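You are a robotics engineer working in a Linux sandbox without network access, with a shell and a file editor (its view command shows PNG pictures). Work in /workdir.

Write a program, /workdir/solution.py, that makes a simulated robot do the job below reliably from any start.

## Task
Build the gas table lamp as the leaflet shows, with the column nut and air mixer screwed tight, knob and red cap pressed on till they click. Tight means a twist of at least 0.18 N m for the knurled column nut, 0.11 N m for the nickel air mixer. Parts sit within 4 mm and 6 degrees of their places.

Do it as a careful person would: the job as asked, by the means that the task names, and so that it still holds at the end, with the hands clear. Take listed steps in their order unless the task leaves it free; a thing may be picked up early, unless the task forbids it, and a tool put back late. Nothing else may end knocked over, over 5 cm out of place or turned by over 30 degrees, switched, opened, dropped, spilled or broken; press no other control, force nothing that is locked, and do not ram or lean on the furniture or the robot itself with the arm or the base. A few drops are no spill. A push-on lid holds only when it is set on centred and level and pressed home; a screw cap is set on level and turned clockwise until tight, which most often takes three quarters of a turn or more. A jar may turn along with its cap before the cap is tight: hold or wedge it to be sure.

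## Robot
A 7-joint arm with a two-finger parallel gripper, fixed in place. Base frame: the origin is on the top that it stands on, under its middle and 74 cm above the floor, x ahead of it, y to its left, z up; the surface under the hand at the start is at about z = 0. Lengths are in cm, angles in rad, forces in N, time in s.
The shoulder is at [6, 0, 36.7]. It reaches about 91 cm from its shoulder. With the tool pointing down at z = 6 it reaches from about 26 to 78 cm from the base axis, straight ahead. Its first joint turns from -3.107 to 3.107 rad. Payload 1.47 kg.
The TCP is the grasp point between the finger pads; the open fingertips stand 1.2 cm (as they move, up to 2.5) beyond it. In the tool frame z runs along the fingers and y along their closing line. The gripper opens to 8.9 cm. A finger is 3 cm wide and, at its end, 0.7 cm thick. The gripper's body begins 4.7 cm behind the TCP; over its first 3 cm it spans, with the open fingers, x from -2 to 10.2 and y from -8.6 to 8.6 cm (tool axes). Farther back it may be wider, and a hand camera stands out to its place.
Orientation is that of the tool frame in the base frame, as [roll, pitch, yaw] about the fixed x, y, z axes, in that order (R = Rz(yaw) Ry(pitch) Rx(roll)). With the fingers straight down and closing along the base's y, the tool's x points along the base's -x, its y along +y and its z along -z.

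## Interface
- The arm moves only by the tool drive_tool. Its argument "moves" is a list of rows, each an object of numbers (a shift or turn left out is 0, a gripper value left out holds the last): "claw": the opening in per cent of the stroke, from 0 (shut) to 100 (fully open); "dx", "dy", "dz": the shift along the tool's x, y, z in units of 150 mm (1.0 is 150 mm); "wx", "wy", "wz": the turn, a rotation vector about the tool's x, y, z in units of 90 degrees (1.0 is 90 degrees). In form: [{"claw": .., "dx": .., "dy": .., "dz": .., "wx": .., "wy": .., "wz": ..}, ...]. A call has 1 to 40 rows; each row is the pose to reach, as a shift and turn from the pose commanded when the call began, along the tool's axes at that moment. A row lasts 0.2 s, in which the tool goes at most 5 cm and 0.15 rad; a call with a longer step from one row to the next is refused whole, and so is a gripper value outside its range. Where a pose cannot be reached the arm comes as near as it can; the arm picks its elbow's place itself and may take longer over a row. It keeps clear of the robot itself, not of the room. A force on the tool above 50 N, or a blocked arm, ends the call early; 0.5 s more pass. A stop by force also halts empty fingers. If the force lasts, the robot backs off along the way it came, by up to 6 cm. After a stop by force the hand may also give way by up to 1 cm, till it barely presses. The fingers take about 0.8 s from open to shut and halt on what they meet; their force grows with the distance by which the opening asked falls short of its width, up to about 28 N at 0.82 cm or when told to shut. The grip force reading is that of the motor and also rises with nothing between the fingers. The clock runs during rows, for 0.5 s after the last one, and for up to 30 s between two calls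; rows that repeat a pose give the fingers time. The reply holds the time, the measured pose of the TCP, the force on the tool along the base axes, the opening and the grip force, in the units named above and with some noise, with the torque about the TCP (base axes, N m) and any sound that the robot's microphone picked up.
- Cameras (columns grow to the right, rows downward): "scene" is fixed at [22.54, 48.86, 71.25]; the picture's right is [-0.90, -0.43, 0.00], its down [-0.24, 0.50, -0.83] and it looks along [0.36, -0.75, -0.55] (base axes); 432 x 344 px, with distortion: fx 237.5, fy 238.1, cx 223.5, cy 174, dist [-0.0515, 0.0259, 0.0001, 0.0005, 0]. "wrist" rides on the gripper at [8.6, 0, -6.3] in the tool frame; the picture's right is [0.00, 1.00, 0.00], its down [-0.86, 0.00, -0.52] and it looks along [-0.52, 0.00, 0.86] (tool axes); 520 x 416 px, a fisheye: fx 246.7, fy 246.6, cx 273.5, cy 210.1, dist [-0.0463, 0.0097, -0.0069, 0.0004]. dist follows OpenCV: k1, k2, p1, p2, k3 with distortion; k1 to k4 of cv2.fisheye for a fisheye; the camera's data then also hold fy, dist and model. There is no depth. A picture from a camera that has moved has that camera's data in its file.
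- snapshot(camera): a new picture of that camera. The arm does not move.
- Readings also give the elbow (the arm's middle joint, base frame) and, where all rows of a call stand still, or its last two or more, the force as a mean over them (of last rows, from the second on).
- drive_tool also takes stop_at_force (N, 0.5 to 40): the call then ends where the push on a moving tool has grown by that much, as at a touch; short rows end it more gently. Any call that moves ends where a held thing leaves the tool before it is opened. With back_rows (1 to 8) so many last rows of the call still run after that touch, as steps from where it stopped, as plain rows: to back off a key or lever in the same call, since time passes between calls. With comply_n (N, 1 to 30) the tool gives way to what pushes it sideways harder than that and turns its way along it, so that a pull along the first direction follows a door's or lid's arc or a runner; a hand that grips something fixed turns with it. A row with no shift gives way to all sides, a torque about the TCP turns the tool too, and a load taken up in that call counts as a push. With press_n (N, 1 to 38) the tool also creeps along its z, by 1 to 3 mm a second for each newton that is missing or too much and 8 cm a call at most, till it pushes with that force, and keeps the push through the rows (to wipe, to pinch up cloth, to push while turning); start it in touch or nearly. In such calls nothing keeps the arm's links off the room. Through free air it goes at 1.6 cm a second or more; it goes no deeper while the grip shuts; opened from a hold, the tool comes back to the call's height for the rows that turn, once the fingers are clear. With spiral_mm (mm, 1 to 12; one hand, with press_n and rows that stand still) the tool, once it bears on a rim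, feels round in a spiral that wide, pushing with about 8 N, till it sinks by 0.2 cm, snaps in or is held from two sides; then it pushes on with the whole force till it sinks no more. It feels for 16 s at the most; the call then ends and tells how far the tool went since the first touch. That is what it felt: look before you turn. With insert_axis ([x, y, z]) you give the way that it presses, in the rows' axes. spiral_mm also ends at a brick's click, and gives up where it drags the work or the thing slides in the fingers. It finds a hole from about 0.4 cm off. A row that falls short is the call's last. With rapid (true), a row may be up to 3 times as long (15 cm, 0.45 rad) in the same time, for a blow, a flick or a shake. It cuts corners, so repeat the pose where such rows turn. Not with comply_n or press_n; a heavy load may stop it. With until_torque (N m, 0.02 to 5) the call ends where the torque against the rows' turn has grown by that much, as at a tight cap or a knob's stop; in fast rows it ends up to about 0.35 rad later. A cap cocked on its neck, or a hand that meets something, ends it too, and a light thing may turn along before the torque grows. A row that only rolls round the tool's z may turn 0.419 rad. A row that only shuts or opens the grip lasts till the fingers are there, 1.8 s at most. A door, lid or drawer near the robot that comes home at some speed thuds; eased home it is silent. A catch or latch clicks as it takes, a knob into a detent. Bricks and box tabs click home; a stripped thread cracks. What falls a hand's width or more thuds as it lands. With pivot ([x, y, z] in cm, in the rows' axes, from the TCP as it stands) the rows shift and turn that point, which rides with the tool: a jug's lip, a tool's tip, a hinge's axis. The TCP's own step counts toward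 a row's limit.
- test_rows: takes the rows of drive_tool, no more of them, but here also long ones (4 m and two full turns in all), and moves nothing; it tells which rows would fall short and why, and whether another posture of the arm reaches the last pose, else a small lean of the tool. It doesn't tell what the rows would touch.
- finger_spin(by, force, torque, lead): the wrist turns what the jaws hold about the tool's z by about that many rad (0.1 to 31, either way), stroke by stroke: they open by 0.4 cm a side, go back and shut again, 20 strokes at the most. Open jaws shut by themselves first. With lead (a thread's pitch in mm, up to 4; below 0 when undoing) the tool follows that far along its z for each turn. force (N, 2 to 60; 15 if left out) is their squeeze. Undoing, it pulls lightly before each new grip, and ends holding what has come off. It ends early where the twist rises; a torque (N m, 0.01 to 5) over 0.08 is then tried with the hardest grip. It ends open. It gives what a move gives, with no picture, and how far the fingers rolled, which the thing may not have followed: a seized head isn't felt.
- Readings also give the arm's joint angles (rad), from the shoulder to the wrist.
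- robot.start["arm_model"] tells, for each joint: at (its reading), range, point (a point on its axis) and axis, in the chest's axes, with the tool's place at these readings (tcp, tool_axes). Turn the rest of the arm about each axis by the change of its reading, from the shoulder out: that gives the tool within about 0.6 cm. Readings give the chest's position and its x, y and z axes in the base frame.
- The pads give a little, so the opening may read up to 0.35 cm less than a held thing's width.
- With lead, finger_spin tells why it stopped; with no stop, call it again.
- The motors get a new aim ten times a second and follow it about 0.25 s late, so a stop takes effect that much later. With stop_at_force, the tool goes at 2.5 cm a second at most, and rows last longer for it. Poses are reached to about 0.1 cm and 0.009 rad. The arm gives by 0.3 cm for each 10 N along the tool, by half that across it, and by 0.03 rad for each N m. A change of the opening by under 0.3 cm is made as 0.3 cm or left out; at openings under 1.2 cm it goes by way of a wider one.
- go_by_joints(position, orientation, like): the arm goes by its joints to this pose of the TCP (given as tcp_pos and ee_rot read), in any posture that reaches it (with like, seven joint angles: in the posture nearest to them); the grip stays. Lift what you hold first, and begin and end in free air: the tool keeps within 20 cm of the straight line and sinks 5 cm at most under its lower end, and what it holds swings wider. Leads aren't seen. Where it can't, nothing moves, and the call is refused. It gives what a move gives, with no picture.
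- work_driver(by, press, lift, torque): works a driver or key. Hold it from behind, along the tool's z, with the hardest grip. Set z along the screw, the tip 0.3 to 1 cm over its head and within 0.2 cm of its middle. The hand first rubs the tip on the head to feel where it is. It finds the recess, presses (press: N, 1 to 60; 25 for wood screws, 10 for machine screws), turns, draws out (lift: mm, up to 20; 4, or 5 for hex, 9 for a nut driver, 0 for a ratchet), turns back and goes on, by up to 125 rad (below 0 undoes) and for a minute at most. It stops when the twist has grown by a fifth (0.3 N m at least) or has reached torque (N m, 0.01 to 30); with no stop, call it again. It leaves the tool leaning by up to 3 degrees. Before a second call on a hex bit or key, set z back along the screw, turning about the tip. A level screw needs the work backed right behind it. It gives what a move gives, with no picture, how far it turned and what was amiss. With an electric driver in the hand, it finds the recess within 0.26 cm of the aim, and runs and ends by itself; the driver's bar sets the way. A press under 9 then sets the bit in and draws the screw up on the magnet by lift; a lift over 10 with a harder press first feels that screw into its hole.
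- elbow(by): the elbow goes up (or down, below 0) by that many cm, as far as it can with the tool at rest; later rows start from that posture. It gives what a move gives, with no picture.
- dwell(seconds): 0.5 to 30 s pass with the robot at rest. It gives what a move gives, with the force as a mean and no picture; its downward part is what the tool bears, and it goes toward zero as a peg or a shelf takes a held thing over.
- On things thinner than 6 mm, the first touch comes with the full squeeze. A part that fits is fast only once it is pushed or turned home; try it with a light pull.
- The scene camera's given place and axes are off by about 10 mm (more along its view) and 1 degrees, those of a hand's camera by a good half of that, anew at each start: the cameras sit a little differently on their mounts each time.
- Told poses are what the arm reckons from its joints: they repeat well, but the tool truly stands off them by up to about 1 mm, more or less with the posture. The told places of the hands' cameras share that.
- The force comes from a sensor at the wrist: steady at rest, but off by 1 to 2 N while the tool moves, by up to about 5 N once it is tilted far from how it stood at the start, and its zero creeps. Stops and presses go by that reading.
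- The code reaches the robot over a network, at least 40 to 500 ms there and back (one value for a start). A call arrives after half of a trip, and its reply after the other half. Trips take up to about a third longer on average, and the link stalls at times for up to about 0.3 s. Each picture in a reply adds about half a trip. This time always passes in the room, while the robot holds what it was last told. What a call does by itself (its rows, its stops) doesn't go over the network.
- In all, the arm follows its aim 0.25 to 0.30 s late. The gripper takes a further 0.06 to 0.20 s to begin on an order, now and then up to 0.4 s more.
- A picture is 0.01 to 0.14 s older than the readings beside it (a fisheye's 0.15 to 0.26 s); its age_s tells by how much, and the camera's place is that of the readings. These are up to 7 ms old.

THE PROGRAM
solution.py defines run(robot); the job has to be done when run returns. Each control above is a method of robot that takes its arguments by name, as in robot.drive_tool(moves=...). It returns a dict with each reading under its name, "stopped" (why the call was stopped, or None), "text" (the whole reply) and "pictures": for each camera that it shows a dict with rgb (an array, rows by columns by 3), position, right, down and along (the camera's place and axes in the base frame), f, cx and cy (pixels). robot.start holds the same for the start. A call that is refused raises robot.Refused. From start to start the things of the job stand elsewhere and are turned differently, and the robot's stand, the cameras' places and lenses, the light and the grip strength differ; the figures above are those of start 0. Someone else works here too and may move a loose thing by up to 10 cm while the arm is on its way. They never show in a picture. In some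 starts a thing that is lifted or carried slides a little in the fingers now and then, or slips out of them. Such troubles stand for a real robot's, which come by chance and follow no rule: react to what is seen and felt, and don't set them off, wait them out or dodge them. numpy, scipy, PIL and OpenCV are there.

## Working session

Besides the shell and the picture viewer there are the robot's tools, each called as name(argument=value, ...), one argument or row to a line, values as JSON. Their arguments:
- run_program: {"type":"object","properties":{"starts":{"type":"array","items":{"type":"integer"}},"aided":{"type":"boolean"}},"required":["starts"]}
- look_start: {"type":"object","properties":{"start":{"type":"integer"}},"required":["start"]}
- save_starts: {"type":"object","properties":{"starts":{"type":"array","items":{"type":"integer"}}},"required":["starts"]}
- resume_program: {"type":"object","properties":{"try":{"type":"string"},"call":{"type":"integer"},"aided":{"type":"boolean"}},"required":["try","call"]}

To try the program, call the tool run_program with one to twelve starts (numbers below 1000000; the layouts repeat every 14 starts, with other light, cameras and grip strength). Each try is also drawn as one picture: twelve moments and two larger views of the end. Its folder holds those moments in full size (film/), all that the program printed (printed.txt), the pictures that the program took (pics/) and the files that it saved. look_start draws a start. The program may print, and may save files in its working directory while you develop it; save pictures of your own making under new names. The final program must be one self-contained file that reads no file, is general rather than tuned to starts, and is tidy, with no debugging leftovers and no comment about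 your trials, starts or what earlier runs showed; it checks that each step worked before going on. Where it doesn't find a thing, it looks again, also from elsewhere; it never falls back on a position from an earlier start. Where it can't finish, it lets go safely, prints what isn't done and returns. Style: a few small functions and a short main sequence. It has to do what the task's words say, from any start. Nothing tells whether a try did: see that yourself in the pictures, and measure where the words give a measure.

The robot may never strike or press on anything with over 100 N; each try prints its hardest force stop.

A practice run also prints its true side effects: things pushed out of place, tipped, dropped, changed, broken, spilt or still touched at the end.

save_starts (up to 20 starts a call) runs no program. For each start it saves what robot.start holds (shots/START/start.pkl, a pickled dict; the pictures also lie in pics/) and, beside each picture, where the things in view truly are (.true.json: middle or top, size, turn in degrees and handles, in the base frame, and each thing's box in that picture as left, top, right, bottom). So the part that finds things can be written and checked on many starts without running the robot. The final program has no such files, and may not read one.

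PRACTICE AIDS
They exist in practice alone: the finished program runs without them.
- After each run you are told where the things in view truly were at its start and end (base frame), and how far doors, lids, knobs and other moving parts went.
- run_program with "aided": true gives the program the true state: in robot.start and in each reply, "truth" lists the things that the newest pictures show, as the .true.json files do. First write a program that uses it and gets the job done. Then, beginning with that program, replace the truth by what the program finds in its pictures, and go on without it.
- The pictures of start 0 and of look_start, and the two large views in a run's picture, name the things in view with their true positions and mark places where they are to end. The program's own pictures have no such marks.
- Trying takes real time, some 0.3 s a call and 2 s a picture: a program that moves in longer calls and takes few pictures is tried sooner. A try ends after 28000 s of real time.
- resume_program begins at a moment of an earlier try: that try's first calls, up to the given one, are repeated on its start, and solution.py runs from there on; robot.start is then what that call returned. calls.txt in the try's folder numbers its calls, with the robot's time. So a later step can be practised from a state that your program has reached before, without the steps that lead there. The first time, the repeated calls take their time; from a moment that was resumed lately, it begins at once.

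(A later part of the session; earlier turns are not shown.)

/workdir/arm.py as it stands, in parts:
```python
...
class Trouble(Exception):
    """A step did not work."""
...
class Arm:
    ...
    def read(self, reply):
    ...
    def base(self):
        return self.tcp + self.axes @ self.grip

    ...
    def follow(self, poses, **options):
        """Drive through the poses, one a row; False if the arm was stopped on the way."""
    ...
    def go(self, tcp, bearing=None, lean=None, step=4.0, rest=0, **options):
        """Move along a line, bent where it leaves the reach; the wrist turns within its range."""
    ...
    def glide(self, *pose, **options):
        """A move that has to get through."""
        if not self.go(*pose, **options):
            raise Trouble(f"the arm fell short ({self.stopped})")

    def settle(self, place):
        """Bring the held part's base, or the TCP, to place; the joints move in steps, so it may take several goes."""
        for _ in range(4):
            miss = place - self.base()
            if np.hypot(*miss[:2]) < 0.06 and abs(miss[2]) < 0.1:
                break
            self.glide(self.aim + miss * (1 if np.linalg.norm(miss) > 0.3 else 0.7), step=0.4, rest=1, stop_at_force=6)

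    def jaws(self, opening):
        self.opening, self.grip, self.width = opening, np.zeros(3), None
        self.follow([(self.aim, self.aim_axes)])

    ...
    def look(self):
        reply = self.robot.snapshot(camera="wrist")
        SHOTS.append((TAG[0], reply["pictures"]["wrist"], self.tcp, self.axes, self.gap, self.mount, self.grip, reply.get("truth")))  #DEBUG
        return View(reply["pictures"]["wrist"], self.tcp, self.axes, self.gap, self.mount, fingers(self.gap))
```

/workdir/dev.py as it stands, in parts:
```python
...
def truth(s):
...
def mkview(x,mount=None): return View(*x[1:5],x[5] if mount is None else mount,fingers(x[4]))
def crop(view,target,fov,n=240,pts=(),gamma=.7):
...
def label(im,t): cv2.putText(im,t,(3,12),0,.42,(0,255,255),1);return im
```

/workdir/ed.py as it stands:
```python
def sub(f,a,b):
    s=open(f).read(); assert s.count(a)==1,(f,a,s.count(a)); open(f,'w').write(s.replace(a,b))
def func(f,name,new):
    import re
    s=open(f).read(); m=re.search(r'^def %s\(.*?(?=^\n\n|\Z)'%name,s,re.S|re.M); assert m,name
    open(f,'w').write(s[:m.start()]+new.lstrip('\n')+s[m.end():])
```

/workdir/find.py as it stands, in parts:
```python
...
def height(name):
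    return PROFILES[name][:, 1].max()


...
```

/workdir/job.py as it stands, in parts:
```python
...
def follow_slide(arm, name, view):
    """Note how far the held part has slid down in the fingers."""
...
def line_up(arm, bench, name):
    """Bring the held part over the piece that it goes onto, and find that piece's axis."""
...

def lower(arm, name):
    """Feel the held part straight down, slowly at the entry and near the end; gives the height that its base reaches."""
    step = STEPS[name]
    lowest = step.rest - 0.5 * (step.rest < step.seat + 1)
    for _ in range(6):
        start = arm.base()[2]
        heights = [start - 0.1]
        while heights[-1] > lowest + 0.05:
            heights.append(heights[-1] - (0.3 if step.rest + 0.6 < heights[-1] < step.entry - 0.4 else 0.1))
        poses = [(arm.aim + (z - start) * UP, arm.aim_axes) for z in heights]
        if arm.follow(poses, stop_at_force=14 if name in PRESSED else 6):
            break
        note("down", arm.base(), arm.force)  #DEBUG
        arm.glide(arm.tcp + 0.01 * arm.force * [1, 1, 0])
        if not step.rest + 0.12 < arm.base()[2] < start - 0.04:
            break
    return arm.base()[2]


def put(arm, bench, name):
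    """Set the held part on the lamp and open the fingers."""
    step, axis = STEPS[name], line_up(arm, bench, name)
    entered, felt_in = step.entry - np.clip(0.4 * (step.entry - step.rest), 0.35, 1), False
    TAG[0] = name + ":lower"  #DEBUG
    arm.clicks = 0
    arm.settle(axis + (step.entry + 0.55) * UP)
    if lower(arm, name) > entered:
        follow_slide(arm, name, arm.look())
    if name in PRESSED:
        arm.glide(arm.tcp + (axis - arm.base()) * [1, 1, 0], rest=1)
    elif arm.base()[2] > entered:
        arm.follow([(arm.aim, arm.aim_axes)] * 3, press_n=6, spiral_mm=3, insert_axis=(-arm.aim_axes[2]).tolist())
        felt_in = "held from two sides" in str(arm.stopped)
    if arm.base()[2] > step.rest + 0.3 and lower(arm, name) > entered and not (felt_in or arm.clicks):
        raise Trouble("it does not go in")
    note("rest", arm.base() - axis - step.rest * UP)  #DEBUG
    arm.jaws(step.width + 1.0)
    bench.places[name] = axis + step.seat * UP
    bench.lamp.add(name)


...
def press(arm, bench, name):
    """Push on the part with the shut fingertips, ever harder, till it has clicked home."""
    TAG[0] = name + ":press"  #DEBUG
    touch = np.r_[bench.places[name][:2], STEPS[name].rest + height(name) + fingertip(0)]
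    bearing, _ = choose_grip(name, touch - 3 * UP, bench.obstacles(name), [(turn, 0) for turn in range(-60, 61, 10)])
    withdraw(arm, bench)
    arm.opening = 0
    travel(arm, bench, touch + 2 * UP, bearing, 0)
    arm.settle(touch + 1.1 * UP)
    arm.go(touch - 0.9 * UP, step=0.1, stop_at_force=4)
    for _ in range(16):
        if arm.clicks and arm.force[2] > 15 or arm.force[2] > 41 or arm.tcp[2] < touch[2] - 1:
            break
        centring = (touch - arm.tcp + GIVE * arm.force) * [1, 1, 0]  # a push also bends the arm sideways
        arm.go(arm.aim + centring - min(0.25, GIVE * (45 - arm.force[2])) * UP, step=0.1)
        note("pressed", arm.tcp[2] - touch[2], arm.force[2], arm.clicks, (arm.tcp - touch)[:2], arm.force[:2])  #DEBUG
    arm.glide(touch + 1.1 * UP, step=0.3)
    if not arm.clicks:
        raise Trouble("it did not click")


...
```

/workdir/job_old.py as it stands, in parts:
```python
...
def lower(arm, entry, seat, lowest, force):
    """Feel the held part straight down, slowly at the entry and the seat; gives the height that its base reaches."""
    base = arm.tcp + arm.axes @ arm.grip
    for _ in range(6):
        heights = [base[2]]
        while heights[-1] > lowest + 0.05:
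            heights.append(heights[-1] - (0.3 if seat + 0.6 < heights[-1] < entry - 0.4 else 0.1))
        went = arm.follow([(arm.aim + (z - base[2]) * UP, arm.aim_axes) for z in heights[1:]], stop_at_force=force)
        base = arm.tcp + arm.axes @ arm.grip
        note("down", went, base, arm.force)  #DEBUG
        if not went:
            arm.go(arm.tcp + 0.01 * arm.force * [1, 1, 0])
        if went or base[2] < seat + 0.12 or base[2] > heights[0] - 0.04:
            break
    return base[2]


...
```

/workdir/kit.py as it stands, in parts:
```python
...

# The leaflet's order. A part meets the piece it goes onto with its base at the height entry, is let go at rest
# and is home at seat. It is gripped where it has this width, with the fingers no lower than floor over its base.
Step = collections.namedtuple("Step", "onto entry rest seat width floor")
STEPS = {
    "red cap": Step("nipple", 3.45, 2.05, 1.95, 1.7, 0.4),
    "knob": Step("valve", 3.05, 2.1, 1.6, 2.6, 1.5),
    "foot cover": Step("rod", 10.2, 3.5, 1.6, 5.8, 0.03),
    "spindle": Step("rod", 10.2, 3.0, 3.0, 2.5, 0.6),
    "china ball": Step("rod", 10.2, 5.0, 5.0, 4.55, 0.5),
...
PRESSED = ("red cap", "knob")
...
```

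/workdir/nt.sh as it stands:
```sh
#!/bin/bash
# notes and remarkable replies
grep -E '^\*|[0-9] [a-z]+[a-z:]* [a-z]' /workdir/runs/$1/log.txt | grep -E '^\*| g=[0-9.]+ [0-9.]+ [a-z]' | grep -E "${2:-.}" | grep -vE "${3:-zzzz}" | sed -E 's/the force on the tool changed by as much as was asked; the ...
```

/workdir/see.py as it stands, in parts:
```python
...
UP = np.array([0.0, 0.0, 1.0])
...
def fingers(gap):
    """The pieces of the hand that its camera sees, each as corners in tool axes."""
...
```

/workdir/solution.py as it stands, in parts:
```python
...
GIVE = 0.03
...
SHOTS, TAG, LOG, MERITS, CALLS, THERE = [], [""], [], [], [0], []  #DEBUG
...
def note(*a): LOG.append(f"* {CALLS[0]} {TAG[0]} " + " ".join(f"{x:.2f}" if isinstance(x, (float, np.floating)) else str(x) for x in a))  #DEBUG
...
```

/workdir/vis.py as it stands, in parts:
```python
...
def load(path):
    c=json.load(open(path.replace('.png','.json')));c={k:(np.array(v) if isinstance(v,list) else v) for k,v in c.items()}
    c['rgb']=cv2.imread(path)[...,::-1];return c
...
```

```bash
cd /workdir; python3 sm.py 021 | tr -d "'" | cut -c1-1100
```

```text
== 021_start28 * 26 [ 8.73 -0.07 -5.97 -0.43 -0.43 1.53] 19 [(0.8, mixing tube), (0.86, gallery), (0.87, shade)]
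   knob rest [0.52, -1.08, 0.13]; 93 knob TROUBLE the arm fell short (None); 102 knob lamp [ 33.2 -39.06 0. ] [ 33.22 -39.01 0. ] 0.53; knob seat [-0.03, 0.29, 0.0, -1.3, 3.3, 64.0]; 115 knob search [(knob,  ([ 33.12, -45.01, 0.9 ]), None)] [(chimney, 1.15), (air mixer, 1.15), (shade carrier, 1.06), (shade crown, 1.06), (foot cov; 122 knob doubt 0.28; 133 knob TROUBLE the fingers missed it; 142 knob lamp [ 33.22 -39.01 0. ] [ 33.2 -38.99 0. ] 0.53; knob seat [-0.27, 0.26, 0.0, -1.3, 3.3, 64.0]; 149 knob doubt 0.26; 160 knob TROUBLE the fingers missed it; 169 knob lamp [ 33.2 -38.99 0. ] [ 33.2 -38.99 0. ] 0.55; knob seat [-0.3, 0.28, 0.0, -1.3, 3.3, 64.0]; 174 knob doubt 0.31; 183 knob TROUBLE the fingers missed it; 192 knob lamp [ 33.2 -38.99 0. ] [ 33.2 -38.99 0. ] 0.53; knob seat [-0.4, 0.24, 0.0, -1.3, 3.3, 64.0]; 200 knob TROUBLE the fingers missed it; 209 knob lamp [ 33.2 -38.99 0. ] [ 33.2 -38.99 0. ] 0.52; knob seat [-0.37, 0.28, 0.0, -1.3, 3.3, 64.0]; 216 knob doubt 0.35; 227 knob TROUBLE the fingers missed it
   spin [] press [14.7, 0]
== 021_start29 * 28 [ 9.2 -0.07 -6.43 -0.42 -0.42 1.53] 19 [(0.74, gallery), (0.79, mixing tube), (0.81, shade)]
   138 spindle doubt 0.08; 152 spindle search [(spindle,  ([ 20.94, -54.69, 0.9 ]),  ([ 20.08, -57.58, 0.9 ]))] [(spindle, 0.78)]; spindle rest [-0.01, 0.0, -0.32]; 210 collar TROUBLE it slipped out of the fingers; ring rest [-0.03, -0.04, 0.34]; 333 tube doubt 0.4; head seat [-0.13, 0.55, 0.0, 16.2, 18.2, 0.0]; 536 cowl slide [0.47, 0.54]; 166 spindle:put OFF [-0.04, 0.04, -0.31, 0.0]; 210 collar:gripped OFF [-0.15, 0.18, 2.63, 0.0]; 313 shutter ring:put OFF [-0.1, 0.09, 0.37, 0.0]; 533 smoke cowl:put OFF [-0.15, 0.1, 0.57, 1.0]
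   spin [(nut, 19, 12.2, ), (nut, 18, 11.94, S), (mix, 19, 13.9, ), (mix, 6, 14.07, S)] press [13.8, 25.6]
== 021_start34 * 24 [ 9.09 0.71 -7.55 -0.43 -0.44 1.53] 18 [(0.79, mixing tube), (0.88, gallery), (0.89, shade)]
   cap rest [0.01, -0.05, -0.17]; 180 ball TROUBLE it slipped out of the fingers; 239 nut TROUBLE it slipped out of the fingers; 246 nut doubt 0.35; head rest [0.06, -0.11, 0.19]; 487 shade TROUBLE it slipped out of the fingers; shade seat [0.3, 0.68, 0.0, 15.3, 22.2, 0.0]; 526 crown TROUBLE it slipped out of the fingers; 541 crown TROUBLE it slipped out of the fingers; 180 china ball:gripped OFF [0.11, 0.23, 3.98, 0.0]; 239 column nut:put OFF [0.08, 0.69, 12.21, 0.0]; 400 burner head:lower OFF [-0.04, 0.03, 0.26, 0.0]; 487 shade:gripped OFF [-0.07, 0.02, 2.79, 0.0]; 526 shade crown:gripped OFF [-0.04, -0.04, 3.16, 0.0]; 540 shade crown:gripped OFF [-0.02, 0.01, 4.04, 0.0]; 541 shade crown:put OFF [0.02, 0.0, 4.93, 0.0]
   spin [(nut, 19, 12.1, ), (nut, 18, 11.85, S), (mix, 19, 13.87, ), (mix, 6, 14.06, S)] press [21.4, 18.5]
== 021_start35 * 28 [ 9.18 -0.18 -6.91 -0.42 -0.42 1.53] 19 [(0.85, gallery), (0.86, shutter ring), (0.89, mixing tube)]
   122 cover slide [0.36, 0.56]; tube rest [0.02, 0.04, 0.24]; mantle seat [0.23, 0.92, 0.0, 16.6, 21.6, 0.0]; shade rest [0.07, -0.02, 0.33]; 475 crown slide [0.43, 0.45]; 492 cowl TROUBLE it slipped out of the fingers; 511 cowl slide [0.4, 0.6]; 121 foot cover:put OFF [0.02, 0.01, 0.39, 0.0]; 301 mixing tube:put OFF [-0.2, 0.01, 0.17, 1.0]; 444 shade:put OFF [0.02, -0.0, 0.27, 0.0]; 471 shade crown:put OFF [0.02, -0.03, 0.34, 0.0]; 492 smoke cowl:gripped OFF [0.12, -0.0, 4.03, 0.0]; 507 smoke cowl:put OFF [0.01, 0.01, 0.36, 0.0]
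   spin [(nut, 19, 12.04, ), (nut, 19, 11.79, S), (mix, 19, 13.79, ), (mix, 6, 13.89, S)] press [15.8, 21.9]
== 021_start36 * 26 [ 8.47 0.04 -6.6 -0.45 -0.42 1.53] 19 [(0.87, gallery), (0.9, mixing tube), (0.91, shade)]
   spindle rest [0.0, -0.06, -0.16]; 275 ring slide [0.47, 0.38]; tube rest [0.01, -0.02, 0.18]; gallery rest [0.01, -0.04, 0.24]; mantle rest [-0.02, -0.12, 0.2]; 270 shutter ring:gripped OFF [0.05, 0.05, 0.53, 1.0]; 326 gallery:put OFF [0.05, 0.04, 0.27, 0.0]; 371 mantle:put OFF [-0.21, -0.09, 0.14, 2.0]
   spin [(nut, 19, 12.11, ), (nut, 19, 11.88, S), (mix, 19, 13.84, ), (mix, 6, 13.92, S)] press [21.7, 25.9]
== 021_start37 * 26 [ 9.11 0.21 -7.43 -0.44 -0.42 1.53] 19 [(0.8, mixing tube), (0.86, shade), (0.91, shutter ring)]
   knob rest [0.24, -0.63, 0.23]; 100 knob TROUBLE it did not click; 111 knob lamp [ 25.86 -38.52 0. ] [ 25.88 -38.57 0. ] 0.59; knob seat [0.01, 0.35, 0.0]; 118 knob doubt 0.29; 127 knob TROUBLE the fingers missed it; 136 knob lamp [ 25.88 -38.57 0. ] [ 25.9 -38.57 0. ] 0.57; knob seat [-0.09, 0.39, 0.0]; 143 knob doubt 0.25; 152 knob TROUBLE the fingers missed it; 161 knob lamp [ 25.9 -38.57 0. ] [ 25.9 -38.55 0. ] 0.60; knob seat [-0.1, 0.35, 0.0]; 174 knob search [(knob,  ([ 24.98, -44.17, 0.9 ]), None)] [(chimney, 1.18), (air mixer, 1.16), (shade crown, 1.1), (shade carrier, 1.1), (foot cover; 187 knob search [(knob,  ([ 24.98, -44.17, 0.9 ]), None)] [(chimney, 1.18), (air mixer, 1.16), (shade crown, 1.1), (shade carrier, 1.1), (foot cover; 200 knob search [(knob,  ([ 24.98, -44.17, 0.9 ]), None)] [(chimney, 1.18), (air mixer, 1.16), (shade crown, 1.1), (shade carrier, 1.1), (foot cover; 213 knob search [(knob,  ([ 24.98, -44.17, 0.9 ]), None)] [(chimney, 1.18), (air mixer, 1.16), (shade crown, 1.1), (shade carrier, 1.1), (foot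 cover; 226 knob search [(knob,  ([ 24.98, -44.17, 0
   spin [] press [17.1, 0.3]
== 021_start38 * 26 [ 8.22 0.25 -6.21 -0.41 -0.43 1.54] 19 [(0.84, shade), (0.87, mixing tube), (0.91, shutter ring)]
   knob seat [-0.16, 0.59, 0.0]
   spin [(nut, 19, 12.08, ), (nut, 18, 11.87, S), (mix, 19, 13.85, ), (mix, 6, 13.86, S)] press [16.7, 11.9]
== 021_start39 * 26 [ 9.39 -0.01 -7.19 -0.43 -0.42 1.53] 19 [(0.87, mixing tube), (0.88, gallery), (0.91, shade)]
   197 nut doubt -0.03; 211 nut search [(column nut,  ([ 20.55, -67.73, 0.9 ]),  ([ 24.21, -62.58, 0.9 ]))] [(column nut, 0.97)]; SPIRAL 324 mixing tube:lower
   spin [(nut, 19, 12.0, ), (nut, 18, 11.76, S), (mix, 19, 13.96, ), (mix, 6, 13.92, S)] press [12.5, 23.6]
== 021_start40 * 24 [ 8.73 0.43 -6.19 -0.43 -0.43 1.53] 19 [(0.8, red cap), (0.81, gallery), (0.81, shutter ring)]
   shade seat [0.43, 0.68, 0.0, 15.3, 22.1, 0.0]; 481 shade lamp [ 32.63 -37.83 0. ] [ 32.5 -37.75 0. ] 0.36; 471 shade:lower OFF [-0.27, -0.05, 0.01, 0.0]; SPIRAL 135 foot cover:lower; SPIRAL 238 column nut:lower; SPIRAL 275 air mixer:lower
   spin [(nut, 19, 12.0, ), (nut, 19, 11.68, S), (mix, 19, 13.73, ), (mix, 6, 13.94, S)] press [25.4, 21.5]
== 021_start41 * 26 [ 8.76 0.01 -6.5 -0.42 -0.43 1.53] 19 [(0.82, gallery), (0.87, mixing tube), (0.9, shade)]
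   collar rest [0.06, -0.07, 0.22]; 382 mantle slide [1.05, 0.49]; mantle rest [0.02, -0.32, -0.51]; shade rest [0.06, -0.07, 0.46]; 180 collar:put OFF [0.01, -0.01, 0.25, 0.0]; 372 mantle:put OFF [-0.17, -0.03, 0.21, 4.0]; 383 mantle:lower OFF [0.18, -0.06, -0.7, 5.0]; 446 shade:put OFF [0.06, -0.03, 0.46, 0.0]
   spin [(nut, 19, 12.11, ), (nut, 19, 11.89, ), (nut, 4, 12.03, S), (mix, 19, 13.85, ), (mix, 6, 13.89, S)] press [15.4, 19.9]
```

```bash
cd /workdir && for r in 021_start28 021_start37 021_start38; do echo $r; grep -E "knob:(lower)|knob:pick gap|knob:put (mate|whole)" runs/$r/log.txt | head -16 | sed -E 's/knob://; s/ J=.* g=/ g=/; s/t=[0-9.]+ //; s/the force on the tool changed.*/FSTOP/; s/, / /g; s/ +/ /g' | cut -c1-150; done; cat > t6.py <<'E'
exec(open('dev.py').read())
ims=[]
for r,s in (('021_start28',28),('021_start38',38)):
    S=pickle.load(open(f'runs/{r}/shots.pkl','rb')); T=truth(s)
    xs=[x for x in S if x[0]=='knob:pick'][:2]
    for x in xs: ims.append(label(crop(mkview(x),T['knob']+1.5*UP,6,300,gamma=.5),x[0]))
    for x in [x for x in S if x[0]=='knob:put'][:2]+[x for x in S if x[0] in('knob:lower','knob:check','knob:stock')][:1]:
        v=mkview(x); ims.append(label(crop(v,T['valve']+(5 if v.tcp[2]<10 and x[0]=='knob:put' else 3)*UP,8,300,gamma=.5),x[0]))
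    print(T['valve'])
cv2.imwrite('v/a.png',np.vstack([np.hstack(ims[:5]),np.hstack(ims[5:10])]))
E
python3 t6.py
```

```text
021_start28
* 71 pick gap 2.56 grip [-0.4 -0.01 4.18]
* 80 put whole [ 33.17 -45.34 0. ] 0.46 [0.58 0.44]
* 80 put mate [ 33.11 -45.21 -0. ]
 81 lower [32.98 -45.12 7.79] [3.138 -0.142 -1.034] F=[-0.2 0.2 -0.3] M=[-0.02 -0.03 -0.01] g=2.56 27.7 
 82 lower [33.07 -45.02 7.82] [3.138 -0.142 -1.034] F=[0.0 0.3 -0.4] M=[-0.03 -0.01 -0.01] g=2.56 28.0 
 83 lower [33.16 -45.1 7.1] [3.136 -0.143 -1.032] F=[0.0 -0.7 1.2] M=[0.0 -0.02 -0.01] g=2.56 28.0 stopped in row 17: FSTOP
* 83 lower down [ 33.24 -45.29 2.91] [ 0. -0.7 1.2]
 84 lower [33.14 -45.08 7.1] [3.138 -0.142 -1.033] F=[-0.2 -0.5 0.4] M=[0.03 -0.03 -0.01] g=2.56 27.9 
 85 lower [33.31 -45.56 6.88] [3.136 -0.15 -1.033] F=[-0.9 -0.1 0.6] M=[-0.05 -0.06 0.0] g=2.56 27.8 stopped in row 13: FSTOP
* 85 lower down [ 33.41 -45.77 2.69] [-0.9 -0.1 0.6]
 86 lower [33.46 -45.95 6.89] [3.136 -0.15 -1.033] F=[-0.1 -0.1 -0.2] M=[0.03 -0.02 -0.01] g=2.56 27.8 
 87 lower [33.58 -46.04 6.48] [3.136 -0.15 -1.033] F=[-0.2 0.6 2.3] M=[0.02 0.0 -0.01] g=2.52 28.0 stopped in row 11: FSTOP
* 87 lower down [ 33.68 -46.25 2.29] [-0.2 0.6 2.3]
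 88 lower [33.58 -46.12 6.46] [3.138 -0.136 -1.033] F=[-2.8 6.1 4.7] M=[0.25 0.13 -0.01] g=2.52 27.4 
 89 lower [33.78 -46.34 6.22] [3.138 -0.145 -1.033] F=[-1.6 4.6 9.8] M=[0.22 0.07 -0.01] g=2.52 27.8 
 90 lower [33.37 -45.73 6.62] [3.136 -0.162 -1.033] F=[2.3 -2.9 5.1] M=[-0.09 -0.08 -0.01] g=2.52 27.8 
021_start37
* 73 pick gap 2.55 grip [-0.42 -0.02 4.14]
* 81 put whole [ 25.53 -44.76 0. ] 0.44 [0.59 0.41]
* 81 put mate [ 25.49 -44.72 -0. ]
 82 lower [25.42 -44.61 7.79] [-3.138 -0.14 -1.161] F=[0.3 0.1 0.1] M=[-0.01 0.05 0.0] g=2.55 29.0 
 83 lower [25.41 -44.63 7.07] [-3.138 -0.14 -1.161] F=[-0.1 -0.1 1.0] M=[-0.05 0.02 -0.01] g=2.55 27.4 stopped in row 16: FSTOP
* 83 lower down [ 25.49 -44.78 2.91] [-0.1 -0.1 1. ]
 84 lower [25.41 -44.63 7.07] [-3.138 -0.14 -1.161] F=[-0.2 -0.1 0.9] M=[-0.05 0.02 -0.01] g=2.55 28.5 
 85 lower [25.45 -44.71 7.04] [-3.138 -0.14 -1.161] F=[-0.1 0.0 0.8] M=[-0.02 -0.01 -0.01] g=2.55 28.1 stopped in row 9: FSTOP
* 85 lower down [ 25.53 -44.86 2.88] [-0.1 0. 0.8]
 86 lower [25.45 -44.7 7.04] [-3.138 -0.14 -1.161] F=[0.0 -0.1 0.3] M=[-0.02 0.01 -0.01] g=2.55 28.0 
 88 lower [25.42 -44.56 7.04] [-3.138 -0.14 -1.161] F=[0.3 -0.2 0.6] M=[0.01 0.04 -0.01] g=2.55 27.5 
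 89 lower [25.46 -44.77 7.03] [-3.138 -0.141 -1.161] F=[0.3 -0.9 1.4] M=[0.0 0.03 0.0] g=2.55 27.1 stopped in row 9: FSTOP
* 89 lower down [ 25.54 -44.92 2.87] [ 0.3 -0.9 1.4]
 90 lower [25.51 -44.85 6.99] [-3.138 -0.138 -1.161] F=[0.5 0.0 0.7] M=[0.01 0.08 -0.01] g=2.55 27.5 
 91 lower [25.65 -45.17 6.49] [3.141 -0.147 -1.161] F=[0.8 0.1 10.5] M=[-0.01 0.0 0.01] g=2.55 28.1 
* 91 lower rest [ 0.24 -0.63 0.23]
021_start38
* 72 pick gap 2.57 grip [-0.68 -0.02 4.28]
* 81 put whole [ 30.57 -44.07 0. ] 0.43 [0.53 0.41]
* 81 put mate [ 30.49 -43.96 -0. ]
 82 lower [30.42 -43.78 7.96] [-3.138 -0.21 -1.065] F=[0.6 -0.3 -0.1] M=[0.06 0.1 0.0] g=2.57 28.3 
 83 lower [30.45 -43.87 6.41] [-3.14 -0.213 -1.065] F=[-1.6 0.2 9.6] M=[0.05 0.08 0.01] g=2.57 27.8 
 84 lower [30.44 -43.87 6.41] [-3.138 -0.213 -1.065] F=[1.3 -2.8 -0.1] M=[-0.06 -0.02 -0.01] g=2.57 28.0 
* 84 lower rest [ 0.07 -0.11 -0.02]
 85 lower [30.37 -43.72 6.4] [-3.141 -0.204 -1.065] F=[0.0 0.1 0.0] M=[-0.01 0.02 0.0] g=3.64 0.0 
[ 33.116 -45.299   0.   ]
[ 30.468 -43.997   0.   ]
```

View /workdir/v/a.png

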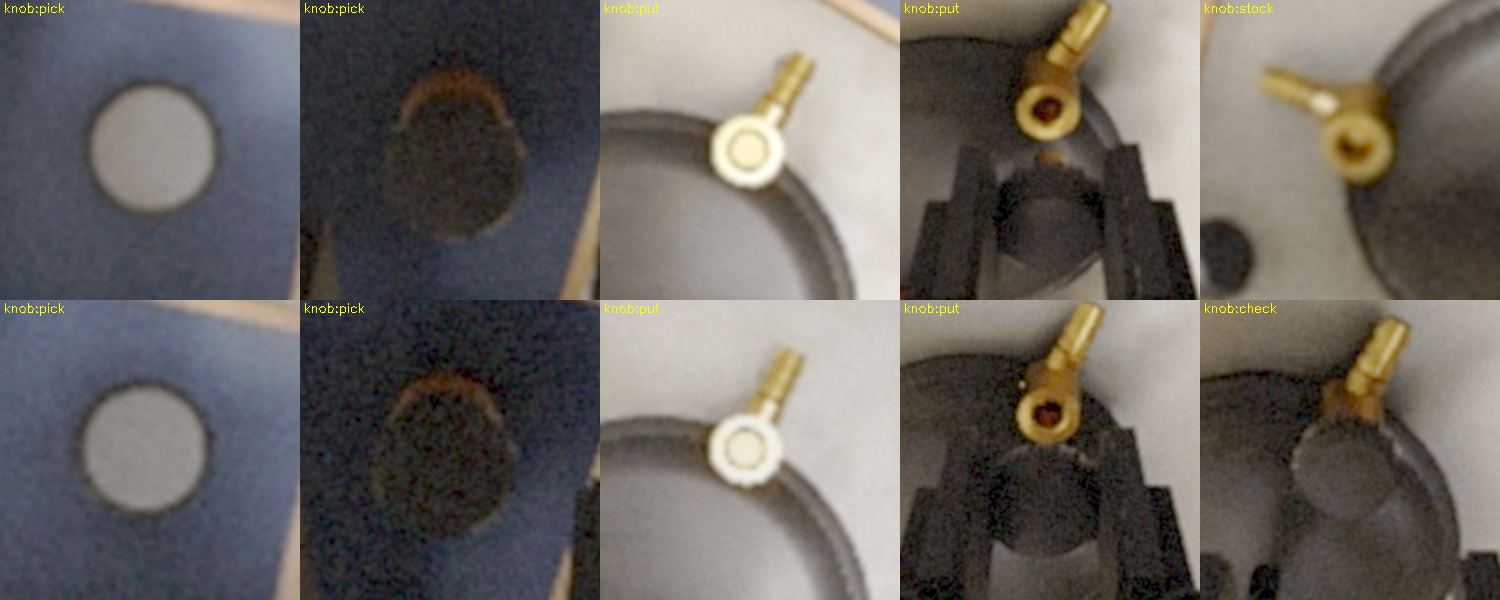

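```bash
cd /workdir && grep -h "first touch" runs/021_start{39,40}/log.txt | sed -E 's/ t=[0-9.]+ \[[^]]*\]//; s/F=.*g=/g=/; s/the tool went since the first touch//' | cut -c1-120; ./nt.sh 021_start40 'lower (down|rest)|put mate' zzz 100 | sed -E 's/^\* [0-9]+ //; s/:(put|lower)//; s/\] \[.*//; s/0\././g' | tr '\n' ';' | cut -c1-2400; cat > t7.py <<'E'
exec(open('dev.py').read())
for d in sorted(glob.glob('runs/%s*'%sys.argv[1])):
    S=pickle.load(open(d+'/shots.pkl','rb')); e=[];sl=[]
    for x in S:
        n=x[0].split(':')[0]
        if x[0].endswith(':put') and x[2][2]<24:
            t=[t for t in x[7] or [] if t['name'].endswith(n.split()[-1])]
            if t and abs(x[3][2,0])<.1: e.append((t[0]['centre']-(x[2]+x[3]@x[6])-height(n)/2*UP)@x[3])
    if e: print(d[5:],np.median(e,0),len(e))
E
echo; python3 t7.py 021
```

```text
   324 mixing tube:lower [3.141, -0.632, 0.241] g=1.39 28.2 : [-0.08, 0.06, -0.81] | stopped in row 3: it sank and bears
   135 foot cover:lower [-3.141, -0.003, -0.962] g=5.72 27.6 : [-0.03, 0.02, -6.66] | stopped in row 3: it sank and bear
   238 column nut:lower [-3.141, -0.003, -0.965] g=2.59 27.8 : [-0.06, 0.1, -0.47] | stopped in row 3: it sank and bears
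   275 air mixer:lower [3.14, -0.01, -0.96] g=2.4 27.9 : [-0.07, 0.1, -0.44] | stopped in row 3: it sank and bears again
red cap mate [32.77 -32.66 . ];red cap down [32.76 -32.67 2.05;red cap rest [-.02 -.01 . ];knob mate [32.19 -44.06 . ];knob rest [-.02 . .01];foot cover mate [32.52 -37.91 -. ];foot cover down [32.49 -37.87 1.03;foot cover down [32.49 -37.87 1.03;foot cover rest [-.06 .07 -.15];spindle mate [32.52 -37.89 . ];spindle down [32.52 -37.88 7.32;spindle down [32.52 -37.87 7.27;spindle down [32.5 -37.9 2.95;spindle rest [-.01 -. -.05];china ball mate [32.55 -37.89 . ];china ball down [32.52 -37.82 4.92;china ball rest [-.03 .07 -.08];collar mate [32.53 -37.91 . ];collar down [32.53 -37.84 9.93;collar down [32.5 -37.85 7.95;collar rest [-.03 .06 -.05];column nut mate [32.52 -37.91 . ];column nut down [32.5 -37.89 9.99;column nut down [32.49 -37.88 9.97;column nut rest [-.09 .13 -.07];air mixer mate [32.53 -37.91 . ];air mixer down [32.55 -37.92 11.38;air mixer down [32.54 -37.9 11.36;air mixer rest [-.04 .05 -.02];shutter ring mate [32.52 -37.91 . ];shutter ring down [32.51 -37.87 1.92;shutter ring rest [-.01 .03 -.08];mixing tube mate [32.48 -37.87 -. ];mixing tube down [32.45 -37.85 12.27;mixing tube rest [-.04 .02 -.13];gallery mate [32.48 -37.95 . ];gallery down [32.55 -37.91 14.67;gallery rest [.06 .03 -.03];burner head mate [32.53 -37.95 . ];burner head down [32.58 -38. 16.13;burner head rest [.05 -.05 -.07];mantle mate [32.46 -37.94 . ];mantle down [32.49 -37.96 16.47;mantle rest [.02 -.01 -.13];shade carrier mate [32.55 -37.89 . ];shade carrier down [32.61 -37.95 15.03;shade carrier rest [.07 -.06 -.07];chimney mate [32.67 -37.75 . ];chimney down [32.65 -37.83 15.01;chimney rest [-.01 -.08 -.09];shade mate [32.63 -37.83 -. ];shade down [32.71 -37.95 15.31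;shade rest [-.03 -.1 .04];shade crown mate [32.63 -37.85 . ];shade crown down [32.63 -37.87 21.23;shade crown rest [-.02 -.01 .03];smoke cowl mate [32.65 -37.86 -. ];smoke cowl down [32.69 -37.91 24.24;smoke cowl rest [.04 -.05 -.06];

021_start29 [-0.072  0.06  -0.025] 16
021_start34 [-0.005  0.019 -0.06 ] 16
021_start35 [ 0.052 -0.014 -0.06 ] 18
021_start36 [ 0.009 -0.001 -0.02 ] 16
021_start38 [ 0.006  0.005 -0.045] 16
021_start39 [ 0.     0.036 -0.045] 16
021_start40 [-0.074 -0.041 -0.08 ] 18
021_start41 [ 0.011 -0.013 -0.05 ] 18
```

```bash
cd /workdir && mkdir -p old/021 && cp see.py arm.py kit.py calib.py find.py plan.py job.py old/021/ && python3 - <<'E'
from ed import *
import re
s=open('kit.py').read()
ins={"red cap":2.8,"knob":2.76,"foot cover":9.2,"spindle":9.2,"china ball":9.2,"collar":9.2,"column nut":9.83,"air mixer":11.22,"shutter ring":12.4,"mixing tube":12.95,"gallery":16.2,"burner head":16.75,"mantle":17.5,"shade carrier":15.85,"chimney":15.85,"shade":18.9,"shade crown":24.1,"smoke cowl":24.7}
for k,v in ins.items():
    s,n=re.subn(r'("%s": Step\("[a-z ]+", [\d.]+,)'%k,r'\1 %s,'%v,s); assert n==1
s=s.replace('Step("valve", 3.05,','Step("valve", 2.92,').replace('"onto entry rest','"onto entry inside rest')
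s=s.replace('''# The leaflet's order. A part meets the piece it goes onto with its base at the height entry, is let go at rest
# and is home at seat. It is gripped where it has this width, with the fingers no lower than floor over its base.''','''# The leaflet's order. With its base at the height entry a part meets the piece it goes onto; below inside it has
# gone in, at rest it is let go and at seat it is home. It is gripped where it has this width, floor over its base.''')
open('kit.py','w').write(s)
sub('job.py','''def lower(arm, name):''','''def lower(arm, name, force=6):''')
sub('job.py','stop_at_force=14 if name in PRESSED else 6','stop_at_force=force')
sub('job.py','lowest = step.rest - 0.5 *','lowest = step.rest - 1.2 *')
sub('job.py','''        if not step.rest + 0.12 < arm.base()[2] < start - 0.04:
''','''        if name in PRESSED or not step.rest + 0.12 < arm.base()[2] < start - 0.04:
''')
func('job.py','put','''
def push(arm, goal, force):
    """Push straight down toward goal, ever harder, up to this force or a click."""
    for _ in range(16):
        if arm.force[2] > (min(force, 15) if arm.clicks else force) or arm.tcp[2] < goal[2]:
            break
        centring = (goal - arm.tcp + GIVE * arm.force) * [1, 1, 0]  # a push also bends the arm sideways
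        arm.go(arm.aim + centring - min(0.25, GIVE * (force + 4 - arm.force[2])) * UP, step=0.1)
        note("pressed", arm.tcp[2] - goal[2], arm.force[2], arm.clicks, (arm.tcp - goal)[:2], arm.force[:2])  #DEBUG


def plug_in(arm, name, axis):
    """Try a small part lightly at spots ever farther from the axis, as it would tip if dragged; then push it on."""
    step = STEPS[name]
    for count in range(16):
        aside = 0.075 * np.sqrt(count) * np.array([np.cos(2.4 * count), np.sin(2.4 * count), 0])
        arm.settle(axis + aside + (step.entry + 0.6) * UP)
        reached = lower(arm, name, force=3)
        if reached < step.inside:
            push(arm, arm.tcp + (step.rest - 0.3 - reached) * UP, 12)
            return arm.glide(arm.tcp)
        arm.grip = arm.grip - max(0, reached - step.entry - 0.05) * UP @ arm.axes
        arm.glide(arm.aim + 0.6 * UP)
    raise Trouble("it does not go in")


def slide_on(arm, name, axis):
    """Lower a part over the piece that it goes onto; where it catches on the rim, feel round."""
    step = STEPS[name]
    arm.settle(axis + (step.entry + 0.6) * UP)
    if lower(arm, name) > step.inside:
        follow_slide(arm, name, arm.look())
    if arm.base()[2] > step.inside:
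        arm.follow([(arm.aim, arm.aim_axes)] * 3, press_n=6, spiral_mm=3, insert_axis=(-arm.aim_axes[2]).tolist())
        felt_in = "held from two sides" in str(arm.stopped)
        if lower(arm, name) > step.inside and not felt_in:
            raise Trouble("it does not go in")


def put(arm, bench, name):
    """Set the held part on the lamp and open the fingers."""
    step, axis = STEPS[name], line_up(arm, bench, name)
    TAG[0] = name + ":lower"  #DEBUG
    arm.clicks = 0
    (plug_in if name in PRESSED else slide_on)(arm, name, axis)
    note("rest", arm.base() - axis - step.rest * UP)  #DEBUG
    arm.jaws(step.width + 1.0)
    bench.places[name] = axis + step.seat * UP
    bench.lamp.add(name)
''')
s=open('job.py').read()
a=s.index('    for _ in range(16):\n        if arm.clicks and arm.force[2] > 15'); b=s.index('    arm.glide(touch + 1.1 * UP, step=0.3)')
open('job.py','w').write(s[:a]+'    push(arm, touch - UP, 41)\n'+s[b:])
E
./mk.sh '' 'foot cover'
# test copy: deliberately mis-aim so that the probing gets exercised
sed -i 's/^    arm.clicks = 0$/    arm.clicks = 0; axis = axis + 0.17 * np.array([np.cos(arm.mount[0] * 500), np.sin(arm.mount[0] * 500), 0])/' solution.py; grep -c "500" solution.py
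cat > kn.sh <<'E'
for r in runs/$1*; do echo -n "${r#runs/}: "; ./nt.sh ${r#runs/} '(cap|knob):.*(mate|down|rest|heard|TROUBLE|slide)|knob:.* pressed' zzz 120 | sed -E 's/^[* ]*[0-9]+ //; s/red cap/c/; s/knob/k/; s/:(press|lower|put)//; s/ pressed//; s/([ [-])0\./\1./g; s/(down [^]]*\]).*/\1/; s/g=.*heard://; s/\| stopped.*/STOP/' | tr '\n' ';' | cut -c1-1100; echo; done
E
```

```text
1
```

run_program(
  starts=[28,37,22,35],
  aided=true,
)

```text
start 28: the program ran to its end; ended at 267 s after 163 calls; force stops 0; side effects: none; picture: runs/022_start28/film.png
truly, at the start (base frame, cm): table lamp foot middle [33.2, -40.5, 5.1], turned -91.0 degrees; brass foot cover middle [19.0, -22.6, 1.6], turned -97.0 degrees; bronze spindle middle [19.2, -53.7, 1.9], turned -90.0 degrees; blue china ball middle [33.3, -61.0, 2.4], turned -90.0 degrees; copper collar middle [19.2, -60.3, 1.4], turned -90.0 degrees; air shutter ring middle [26.2, -60.3, 1.7], turned -90.0 degrees; blued mixing tube middle [40.1, -73.6, 3.3], turned -90.0 degrees; pierced gallery middle [29.0, -23.7, 1.8], turned -97.0 degrees; bronze burner head middle [26.2, -66.9, 1.9], turned -90.0 degrees; white lamp mantle middle [33.1, -73.6, 3.4], turned -90.0 degrees; shade carrier middle [23.1, -8.6, 1.5], turned -97.0 degrees; glass chimney middle [40.9, -62.4, 5.9], turned -90.0 degrees; green glass shade middle [38.2, -10.4, 4.3], turned -97.0 degrees; nickel shade crown middle [38.9, -24.9, 1.5], turned -97.0 degrees; copper smoke cowl middle [36.7, -53.8, 2.5], turned -90.0 degrees; knurled column nut middle [19.2, -66.9, 2.2], turned -90.0 degrees
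truly, at the end (base frame, cm): table lamp foot middle [33.2, -40.5, 5.1], turned -91.0 degrees; brass foot cover middle [19.0, -22.6, 1.6], turned -97.0 degrees; bronze spindle middle [19.2, -53.7, 1.9], turned -90.0 degrees; blue china ball middle [33.3, -61.0, 2.4], turned -90.0 degrees; copper collar middle [19.2, -60.3, 1.4], turned -90.0 degrees; air shutter ring middle [26.2, -60.3, 1.7], turned -90.0 degrees; pierced gallery middle [29.0, -23.7, 1.8], turned -97.0 degrees; bronze burner head middle [26.2, -66.9, 1.9], turned -90.0 degrees; white lamp mantle middle [33.1, -73.6, 3.4], turned -90.0 degrees; shade carrier middle [23.1, -8.6, 1.5], turned -97.0 degrees; glass chimney middle [40.9, -62.4, 5.9], turned -90.0 degrees; green glass shade middle [38.2, -10.4, 4.3], turned -97.0 degrees; nickel shade crown middle [38.9, -24.9, 1.5], turned -97.0 degrees; copper smoke cowl middle [36.7, -53.8, 2.5], turned -90.0 degrees; knurled column nut middle [19.2, -66.9, 2.2], turned -90.0 degrees; nickel air mixer middle [26.2, -53.7, 2.3], turned -90.0 degrees

start 37: the program ran to its end; ended at 323 s after 167 calls; force stops 0; side effects: none; picture: runs/022_start37/film.png
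truly, at the start (base frame, cm): table lamp foot middle [25.8, -40.0, 5.1], turned -93.0 degrees; brass foot cover middle [16.8, -22.8, 1.6], turned -90.0 degrees; bronze spindle middle [16.3, -54.0, 1.9], turned -90.0 degrees; blue china ball middle [30.4, -61.2, 2.4], turned -90.0 degrees; copper collar middle [16.3, -60.6, 1.4], turned -90.0 degrees; air shutter ring middle [23.3, -60.6, 1.7], turned -90.0 degrees; blued mixing tube middle [37.3, -73.8, 3.3], turned -90.0 degrees; pierced gallery middle [26.8, -22.8, 1.8], turned -90.0 degrees; bronze burner head middle [23.3, -67.2, 1.9], turned -90.0 degrees; white lamp mantle middle [30.3, -73.8, 3.4], turned -90.0 degrees; shade carrier middle [19.2, -8.5, 1.5], turned -90.0 degrees; glass chimney middle [38.0, -62.6, 5.9], turned -90.0 degrees; green glass shade middle [34.4, -8.5, 4.3], turned -90.0 degrees; nickel shade crown middle [36.8, -22.8, 1.5], turned -90.0 degrees; copper smoke cowl middle [33.8, -54.0, 2.5], turned -90.0 degrees; knurled column nut middle [16.3, -67.2, 2.2], turned -90.0 degrees
truly, at the end (base frame, cm): table lamp foot middle [25.8, -40.0, 5.1], turned -93.0 degrees; brass foot cover middle [16.8, -22.8, 1.6], turned -90.0 degrees; bronze spindle middle [16.3, -54.0, 1.9], turned -90.0 degrees; blue china ball middle [30.4, -61.2, 2.4], turned -90.0 degrees; copper collar middle [16.3, -60.6, 1.4], turned -90.0 degrees; air shutter ring middle [23.3, -60.6, 1.7], turned -90.0 degrees; blued mixing tube middle [37.3, -73.8, 3.3], turned -90.0 degrees; pierced gallery middle [26.8, -22.8, 1.8], turned -90.0 degrees; bronze burner head middle [23.3, -67.2, 1.9], turned -90.0 degrees; white lamp mantle middle [30.3, -73.8, 3.4], turned -90.0 degrees; shade carrier middle [19.2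, -8.5, 1.5], turned -90.0 degrees; glass chimney middle [38.0, -62.6, 5.9], turned -90.0 degrees; green glass shade middle [34.4, -8.5, 4.3], turned -90.0 degrees; nickel shade crown middle [36.8, -22.8, 1.5], turned -90.0 degrees; copper smoke cowl middle [33.8, -54.0, 2.5], turned -90.0 degrees; knurled column nut middle [16.3, -67.2, 2.2], turned -90.0 degrees

start 22: the program ran to its end; ended at 270 s after 145 calls; force stops 0; side effects: none; picture: runs/022_start22/film.png
truly, at the start (base frame, cm): table lamp foot middle [34.0, -38.9, 5.1], turned -101.0 degrees; brass foot cover middle [21.3, -22.8, 1.6], turned -85.0 degrees; bronze spindle middle [21.3, -54.0, 1.9], turned -90.0 degrees; blue china ball middle [35.4, -61.2, 2.4], turned -90.0 degrees; copper collar middle [21.3, -60.6, 1.4], turned -90.0 degrees; air shutter ring middle [28.3, -60.6, 1.7], turned -90.0 degrees; blued mixing tube middle [42.3, -73.8, 3.3], turned -90.0 degrees; pierced gallery middle [31.3, -22.0, 1.8], turned -85.0 degrees; bronze burner head middle [28.3, -67.2, 1.9], turned -90.0 degrees; white lamp mantle middle [35.3, -73.8, 3.4], turned -90.0 degrees; shade carrier middle [22.5, -8.4, 1.5], turned -85.0 degrees; glass chimney middle [43.0, -62.6, 5.9], turned -90.0 degrees; green glass shade middle [37.6, -7.1, 4.3], turned -85.0 degrees; nickel shade crown middle [41.2, -21.1, 1.5], turned -85.0 degrees; copper smoke cowl middle [38.8, -54.0, 2.5], turned -90.0 degrees; knurled column nut middle [21.3, -67.2, 2.2], turned -90.0 degrees
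truly, at the end (base frame, cm): table lamp foot middle [34.0, -38.9, 5.1], turned -101.0 degrees; brass foot cover middle [21.3, -22.8, 1.6], turned -85.0 degrees; bronze spindle middle [21.3, -54.0, 1.9], turned -90.0 degrees; blue china ball middle [35.4, -61.2, 2.4], turned -90.0 degrees; copper collar middle [21.3, -60.6, 1.4], turned -90.0 degrees; air shutter ring middle [28.3, -60.6, 1.7], turned -90.0 degrees; blued mixing tube middle [42.3, -73.8, 3.3], turned -90.0 degrees; pierced gallery middle [31.3, -22.0, 1.8], turned -85.0 degrees; bronze burner head middle [28.3, -67.2, 1.9], turned -90.0 degrees; white lamp mantle middle [35.3, -73.8, 3.4], turned -90.0 degrees; shade carrier middle [22.5, -8.4, 1.5], turned -85.0 degrees; glass chimney middle [43.0, -62.6, 5.9], turned -90.0 degrees; green glass shade middle [37.6, -7.1, 4.3], turned -85.0 degrees; nickel shade crown middle [41.2, -21.1, 1.5], turned -85.0 degrees; copper smoke cowl middle [38.8, -54.0, 2.5], turned -90.0 degrees; knurled column nut middle [21.3, -67.2, 2.2], turned -90.0 degrees

start 35: the program ran to its end; ended at 279 s after 166 calls; force stops 0; side effects: none; picture: runs/022_start35/film.png
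truly, at the start (base frame, cm): table lamp foot middle [34.3, -39.3, 5.1], turned -84.0 degrees; brass foot cover middle [20.5, -21.6, 1.6], turned -90.0 degrees; bronze spindle middle [21.3, -54.0, 1.9], turned -90.0 degrees; blue china ball middle [35.4, -61.2, 2.4], turned -90.0 degrees; copper collar middle [21.3, -60.6, 1.4], turned -90.0 degrees; air shutter ring middle [28.3, -60.6, 1.7], turned -90.0 degrees; blued mixing tube middle [42.3, -73.8, 3.3], turned -90.0 degrees; pierced gallery middle [30.5, -21.6, 1.8], turned -90.0 degrees; bronze burner head middle [28.3, -67.2, 1.9], turned -90.0 degrees; white lamp mantle middle [35.3, -73.8, 3.4], turned -90.0 degrees; shade carrier middle [23.0, -7.3, 1.5], turned -90.0 degrees; glass chimney middle [43.0, -62.6, 5.9], turned -90.0 degrees; green glass shade middle [38.2, -7.4, 4.3], turned -90.0 degrees; nickel shade crown middle [40.5, -21.7, 1.5], turned -90.0 degrees; copper smoke cowl middle [38.8, -54.0, 2.5], turned -90.0 degrees; knurled column nut middle [21.3, -67.2, 2.2], turned -90.0 degrees
truly, at the end (base frame, cm): table lamp foot middle [34.3, -39.3, 5.1], turned -84.0 degrees; brass foot cover middle [20.5, -21.6, 1.6], turned -90.0 degrees; bronze spindle middle [21.3, -54.0, 1.9], turned -90.0 degrees; blue china ball middle [35.4, -61.2, 2.4], turned -90.0 degrees; copper collar middle [21.3, -60.6, 1.4], turned -90.0 degrees; air shutter ring middle [28.3, -60.6, 1.7], turned -90.0 degrees; blued mixing tube middle [42.3, -73.8, 3.3], turned -90.0 degrees; pierced gallery middle [30.5, -21.6, 1.8], turned -90.0 degrees; bronze burner head middle [28.3, -67.2, 1.9], turned -90.0 degrees; white lamp mantle middle [35.3, -73.8, 3.4], turned -90.0 degrees; shade carrier middle [23.0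, -7.3, 1.5], turned -90.0 degrees; glass chimney middle [43.0, -62.6, 5.9], turned -90.0 degrees; green glass shade middle [38.2, -7.4, 4.3], turned -90.0 degrees; nickel shade crown middle [40.5, -21.7, 1.5], turned -90.0 degrees; copper smoke cowl middle [38.8, -54.0, 2.5], turned -90.0 degrees; knurled column nut middle [21.3, -67.2, 2.2], turned -90.0 degrees
```

```bash
cd /workdir && bash kn.sh 022
```

```text
022_start22: c mate [35.26 -32.44 . ];c down [35.15 -32.45 2.09];c rest [.1 -.07 .03];c  snap;k mate [33.09 -43.67 -. ];k down [33.06 -43.72 2.88];k down [32.86 -43.51 2.96];k down [32.88 -43.76 2.94];k down [33.02 -43.57 2.92];k down [32.81 -43.66 2.95];k down [33.16 -43.81 2.63];k .79 3.40 0 [.06 -.02] [.3 1.3];k .72 7.00 0 [.05 . ] [. 1.7];k .68 9.10 0 [.04 .01] [.2 1.3];k .38 7.10 0 [.01 .03] [.7 .6];k .31 12.70 0 [. .05] [-.7 3.2];k rest [.28 -.18 .02];k 1.12 3.50 0 [-. -.04] [-.8 -.7];k 1.11 10.00 0 [.01 -.05] [-2.3 1.9];k 1.09 12.90 0 [-. -.05] [-2.2 2.1];k 1.04 15.30 0 [-.01 -.04] [-1.2 .8];k 1.00 19.80 0 [-.01 -.05] [-2.2 2.2];k .96 22.60 0 [-.03 -.02] [-2.9 2.1];k  snap;k .58 20.00 1 [-.04 -.01] [-1.6 -.1];

022_start28: c mate [33.39 -33.89 . ];c down [33.54 -33.92 3.27];c down [33.54 -33.85 3.26];c down [33.55 -34.04 3.29];c down [33.58 -33.88 3.26];c down [33.4 -33.98 3.08];c down [33.7 -33.99 3.36];c down [33.46 -33.78 3.25];c down [33.5 -34.04 3.18];c down [33.77 -33.86 3.37];c down [33.39 -33.91 2.09];c rest [-.18 .03 .04];c  snap;k mate [33.15 -45.24 -. ];k down [33.28 -45.37 2.64];k .79 3.60 0 [.04 -.06] [-.9 .5];k .75 5.80 0 [.04 -.08] [.5 -.5];k .69 9.00 0 [. -.11] [-.2 1.2];k .40 6.90 0 [-.01 -.04] [-.3 -1.3];k .36 11.20 0 [-.01 -.04] [-1.3 .6];k .35 12.40 0 [-.01 -.04] [-1.2 .1];k rest [-.06 -.13 .05];k 1.11 3.20 0 [.04 -.03] [.7 -.5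];k 1.10 9.10 0 [.04 -.04] [-.8 1.8];k 1.08 12.30 0 [-. -.06] [-1.3 2.3];k 1.08 15.60 0 [-.04 -.06] [-1.5 2.3];k 1.00 19.90 0 [-.02 -.04] [-2.2 1.4];k .93 23.70 0 [-.03 -.05] [-3. 3.];k .90 26.60 0 [-.05 -.03] [-1.9 2.2];k  snap;k .55 22.20 1 [-.06 . ] [-.6 -1. ];

022_start35: c mate [33.66 -32.73 . ];c down [33.85 -32.69 3.29];c down [33.74 -32.65 3.14];c down [33.89 -32.81 3.31];c down [33.91 -32.63 3.31];c down [33.65 -32.79 3.08];c down [33.96 -32.83 3.33];c down [33.78 -32.56 3.2 ];c down [33.72 -32.82 3.14];c down [34.01 -32.59 3.33];c down [33.61 -32.7 2.07];c rest [-.2 .01 .02];c  snap;k mate [34.9 -44.08 . ];k down [35. -44.18 2.74];k .84 3.00 0 [-.03 -.04] [-.9 .2];k .74 5.90 0 [-.01 -.04] [-1.4 .2];k .65 9.30 0 [-.02 -.1 ] [-2.3 1.6];k .38 5.40 0 [-.05 -.03] [-.2 -1.7];k .34 9.40 0 [-.04 -.04] [-2.2 .8];k .29 11.70 0 [-.04 -.05] [-2.3 .6];k .25 12.80 0 [-.03 -.05] [-2.3 . ];k rest [-.09 -.21 -.04];k 1.11 4.90 0 [.02 -. ] [.6 1.6];k 1.11 10.10 0 [.01 -. ] [-.2 2.6];k 1.07 13.50 0 [-.01 .03] [-1. 2.9];k 1.04 17.70 0 [.01 .03] [-1.7 4.8];k .97 21.00 0 [.01 .04] [-2.2 5. ];k .92 23.70 0 [-. .05] [-1.9 4.9];k  snap;k .59 21.00 1 [-.04 .1 ] [-.3 1.7];

022_start37: c mate [26.21 -33.39 . ];c down [26.34 -33.29 3.18];c down [26.32 -33.33 3.14];c down [26.39 -33.42 3.22];c down [26.41 -33.21 3.28];c down [26.25 -33.38 2.1 ];c rest [-.12 -.1 .05];c  snap;k mate [25.49 -44.66 -. ];k down [25.64 -44.6 3.21];k down [25.6 -44.7 2.92];k down [25.6 -44.8 2.86];k down [25.74 -44.56 2.98];k down [25.59 -44.74 2.84];k down [25.76 -44.71 2.96];k down [25.63 -44.46 2.95];k down [25.57 -44.86 2.67];k .76 3.00 0 [.01 -.05] [.1 .3];k .69 5.90 0 [.03 -.08] [.3 .3];k .43 5.40 0 [.01 -.05] [.5 .1];k .35 8.70 0 [. -.03] [-.3 .4];k .28 12.20 0 [. -.04] [-1.2 1.8];k rest [-.08 -.32 -.01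];k 1.05 5.80 0 [-.01 .02] [-1.2 2.4];k 1.03 11.90 0 [. .01] [-.9 4.5];k .98 14.90 0 [.01 .02] [-1. 4.6];k  snap;k .55 9.60 1 [-.02 .07] [-.1 .8];k .55 14.10 1 [-.02 .05] [-1.4 3. ];k .55 20.70 1 [-.03 .04] [-1. 5.2];
```

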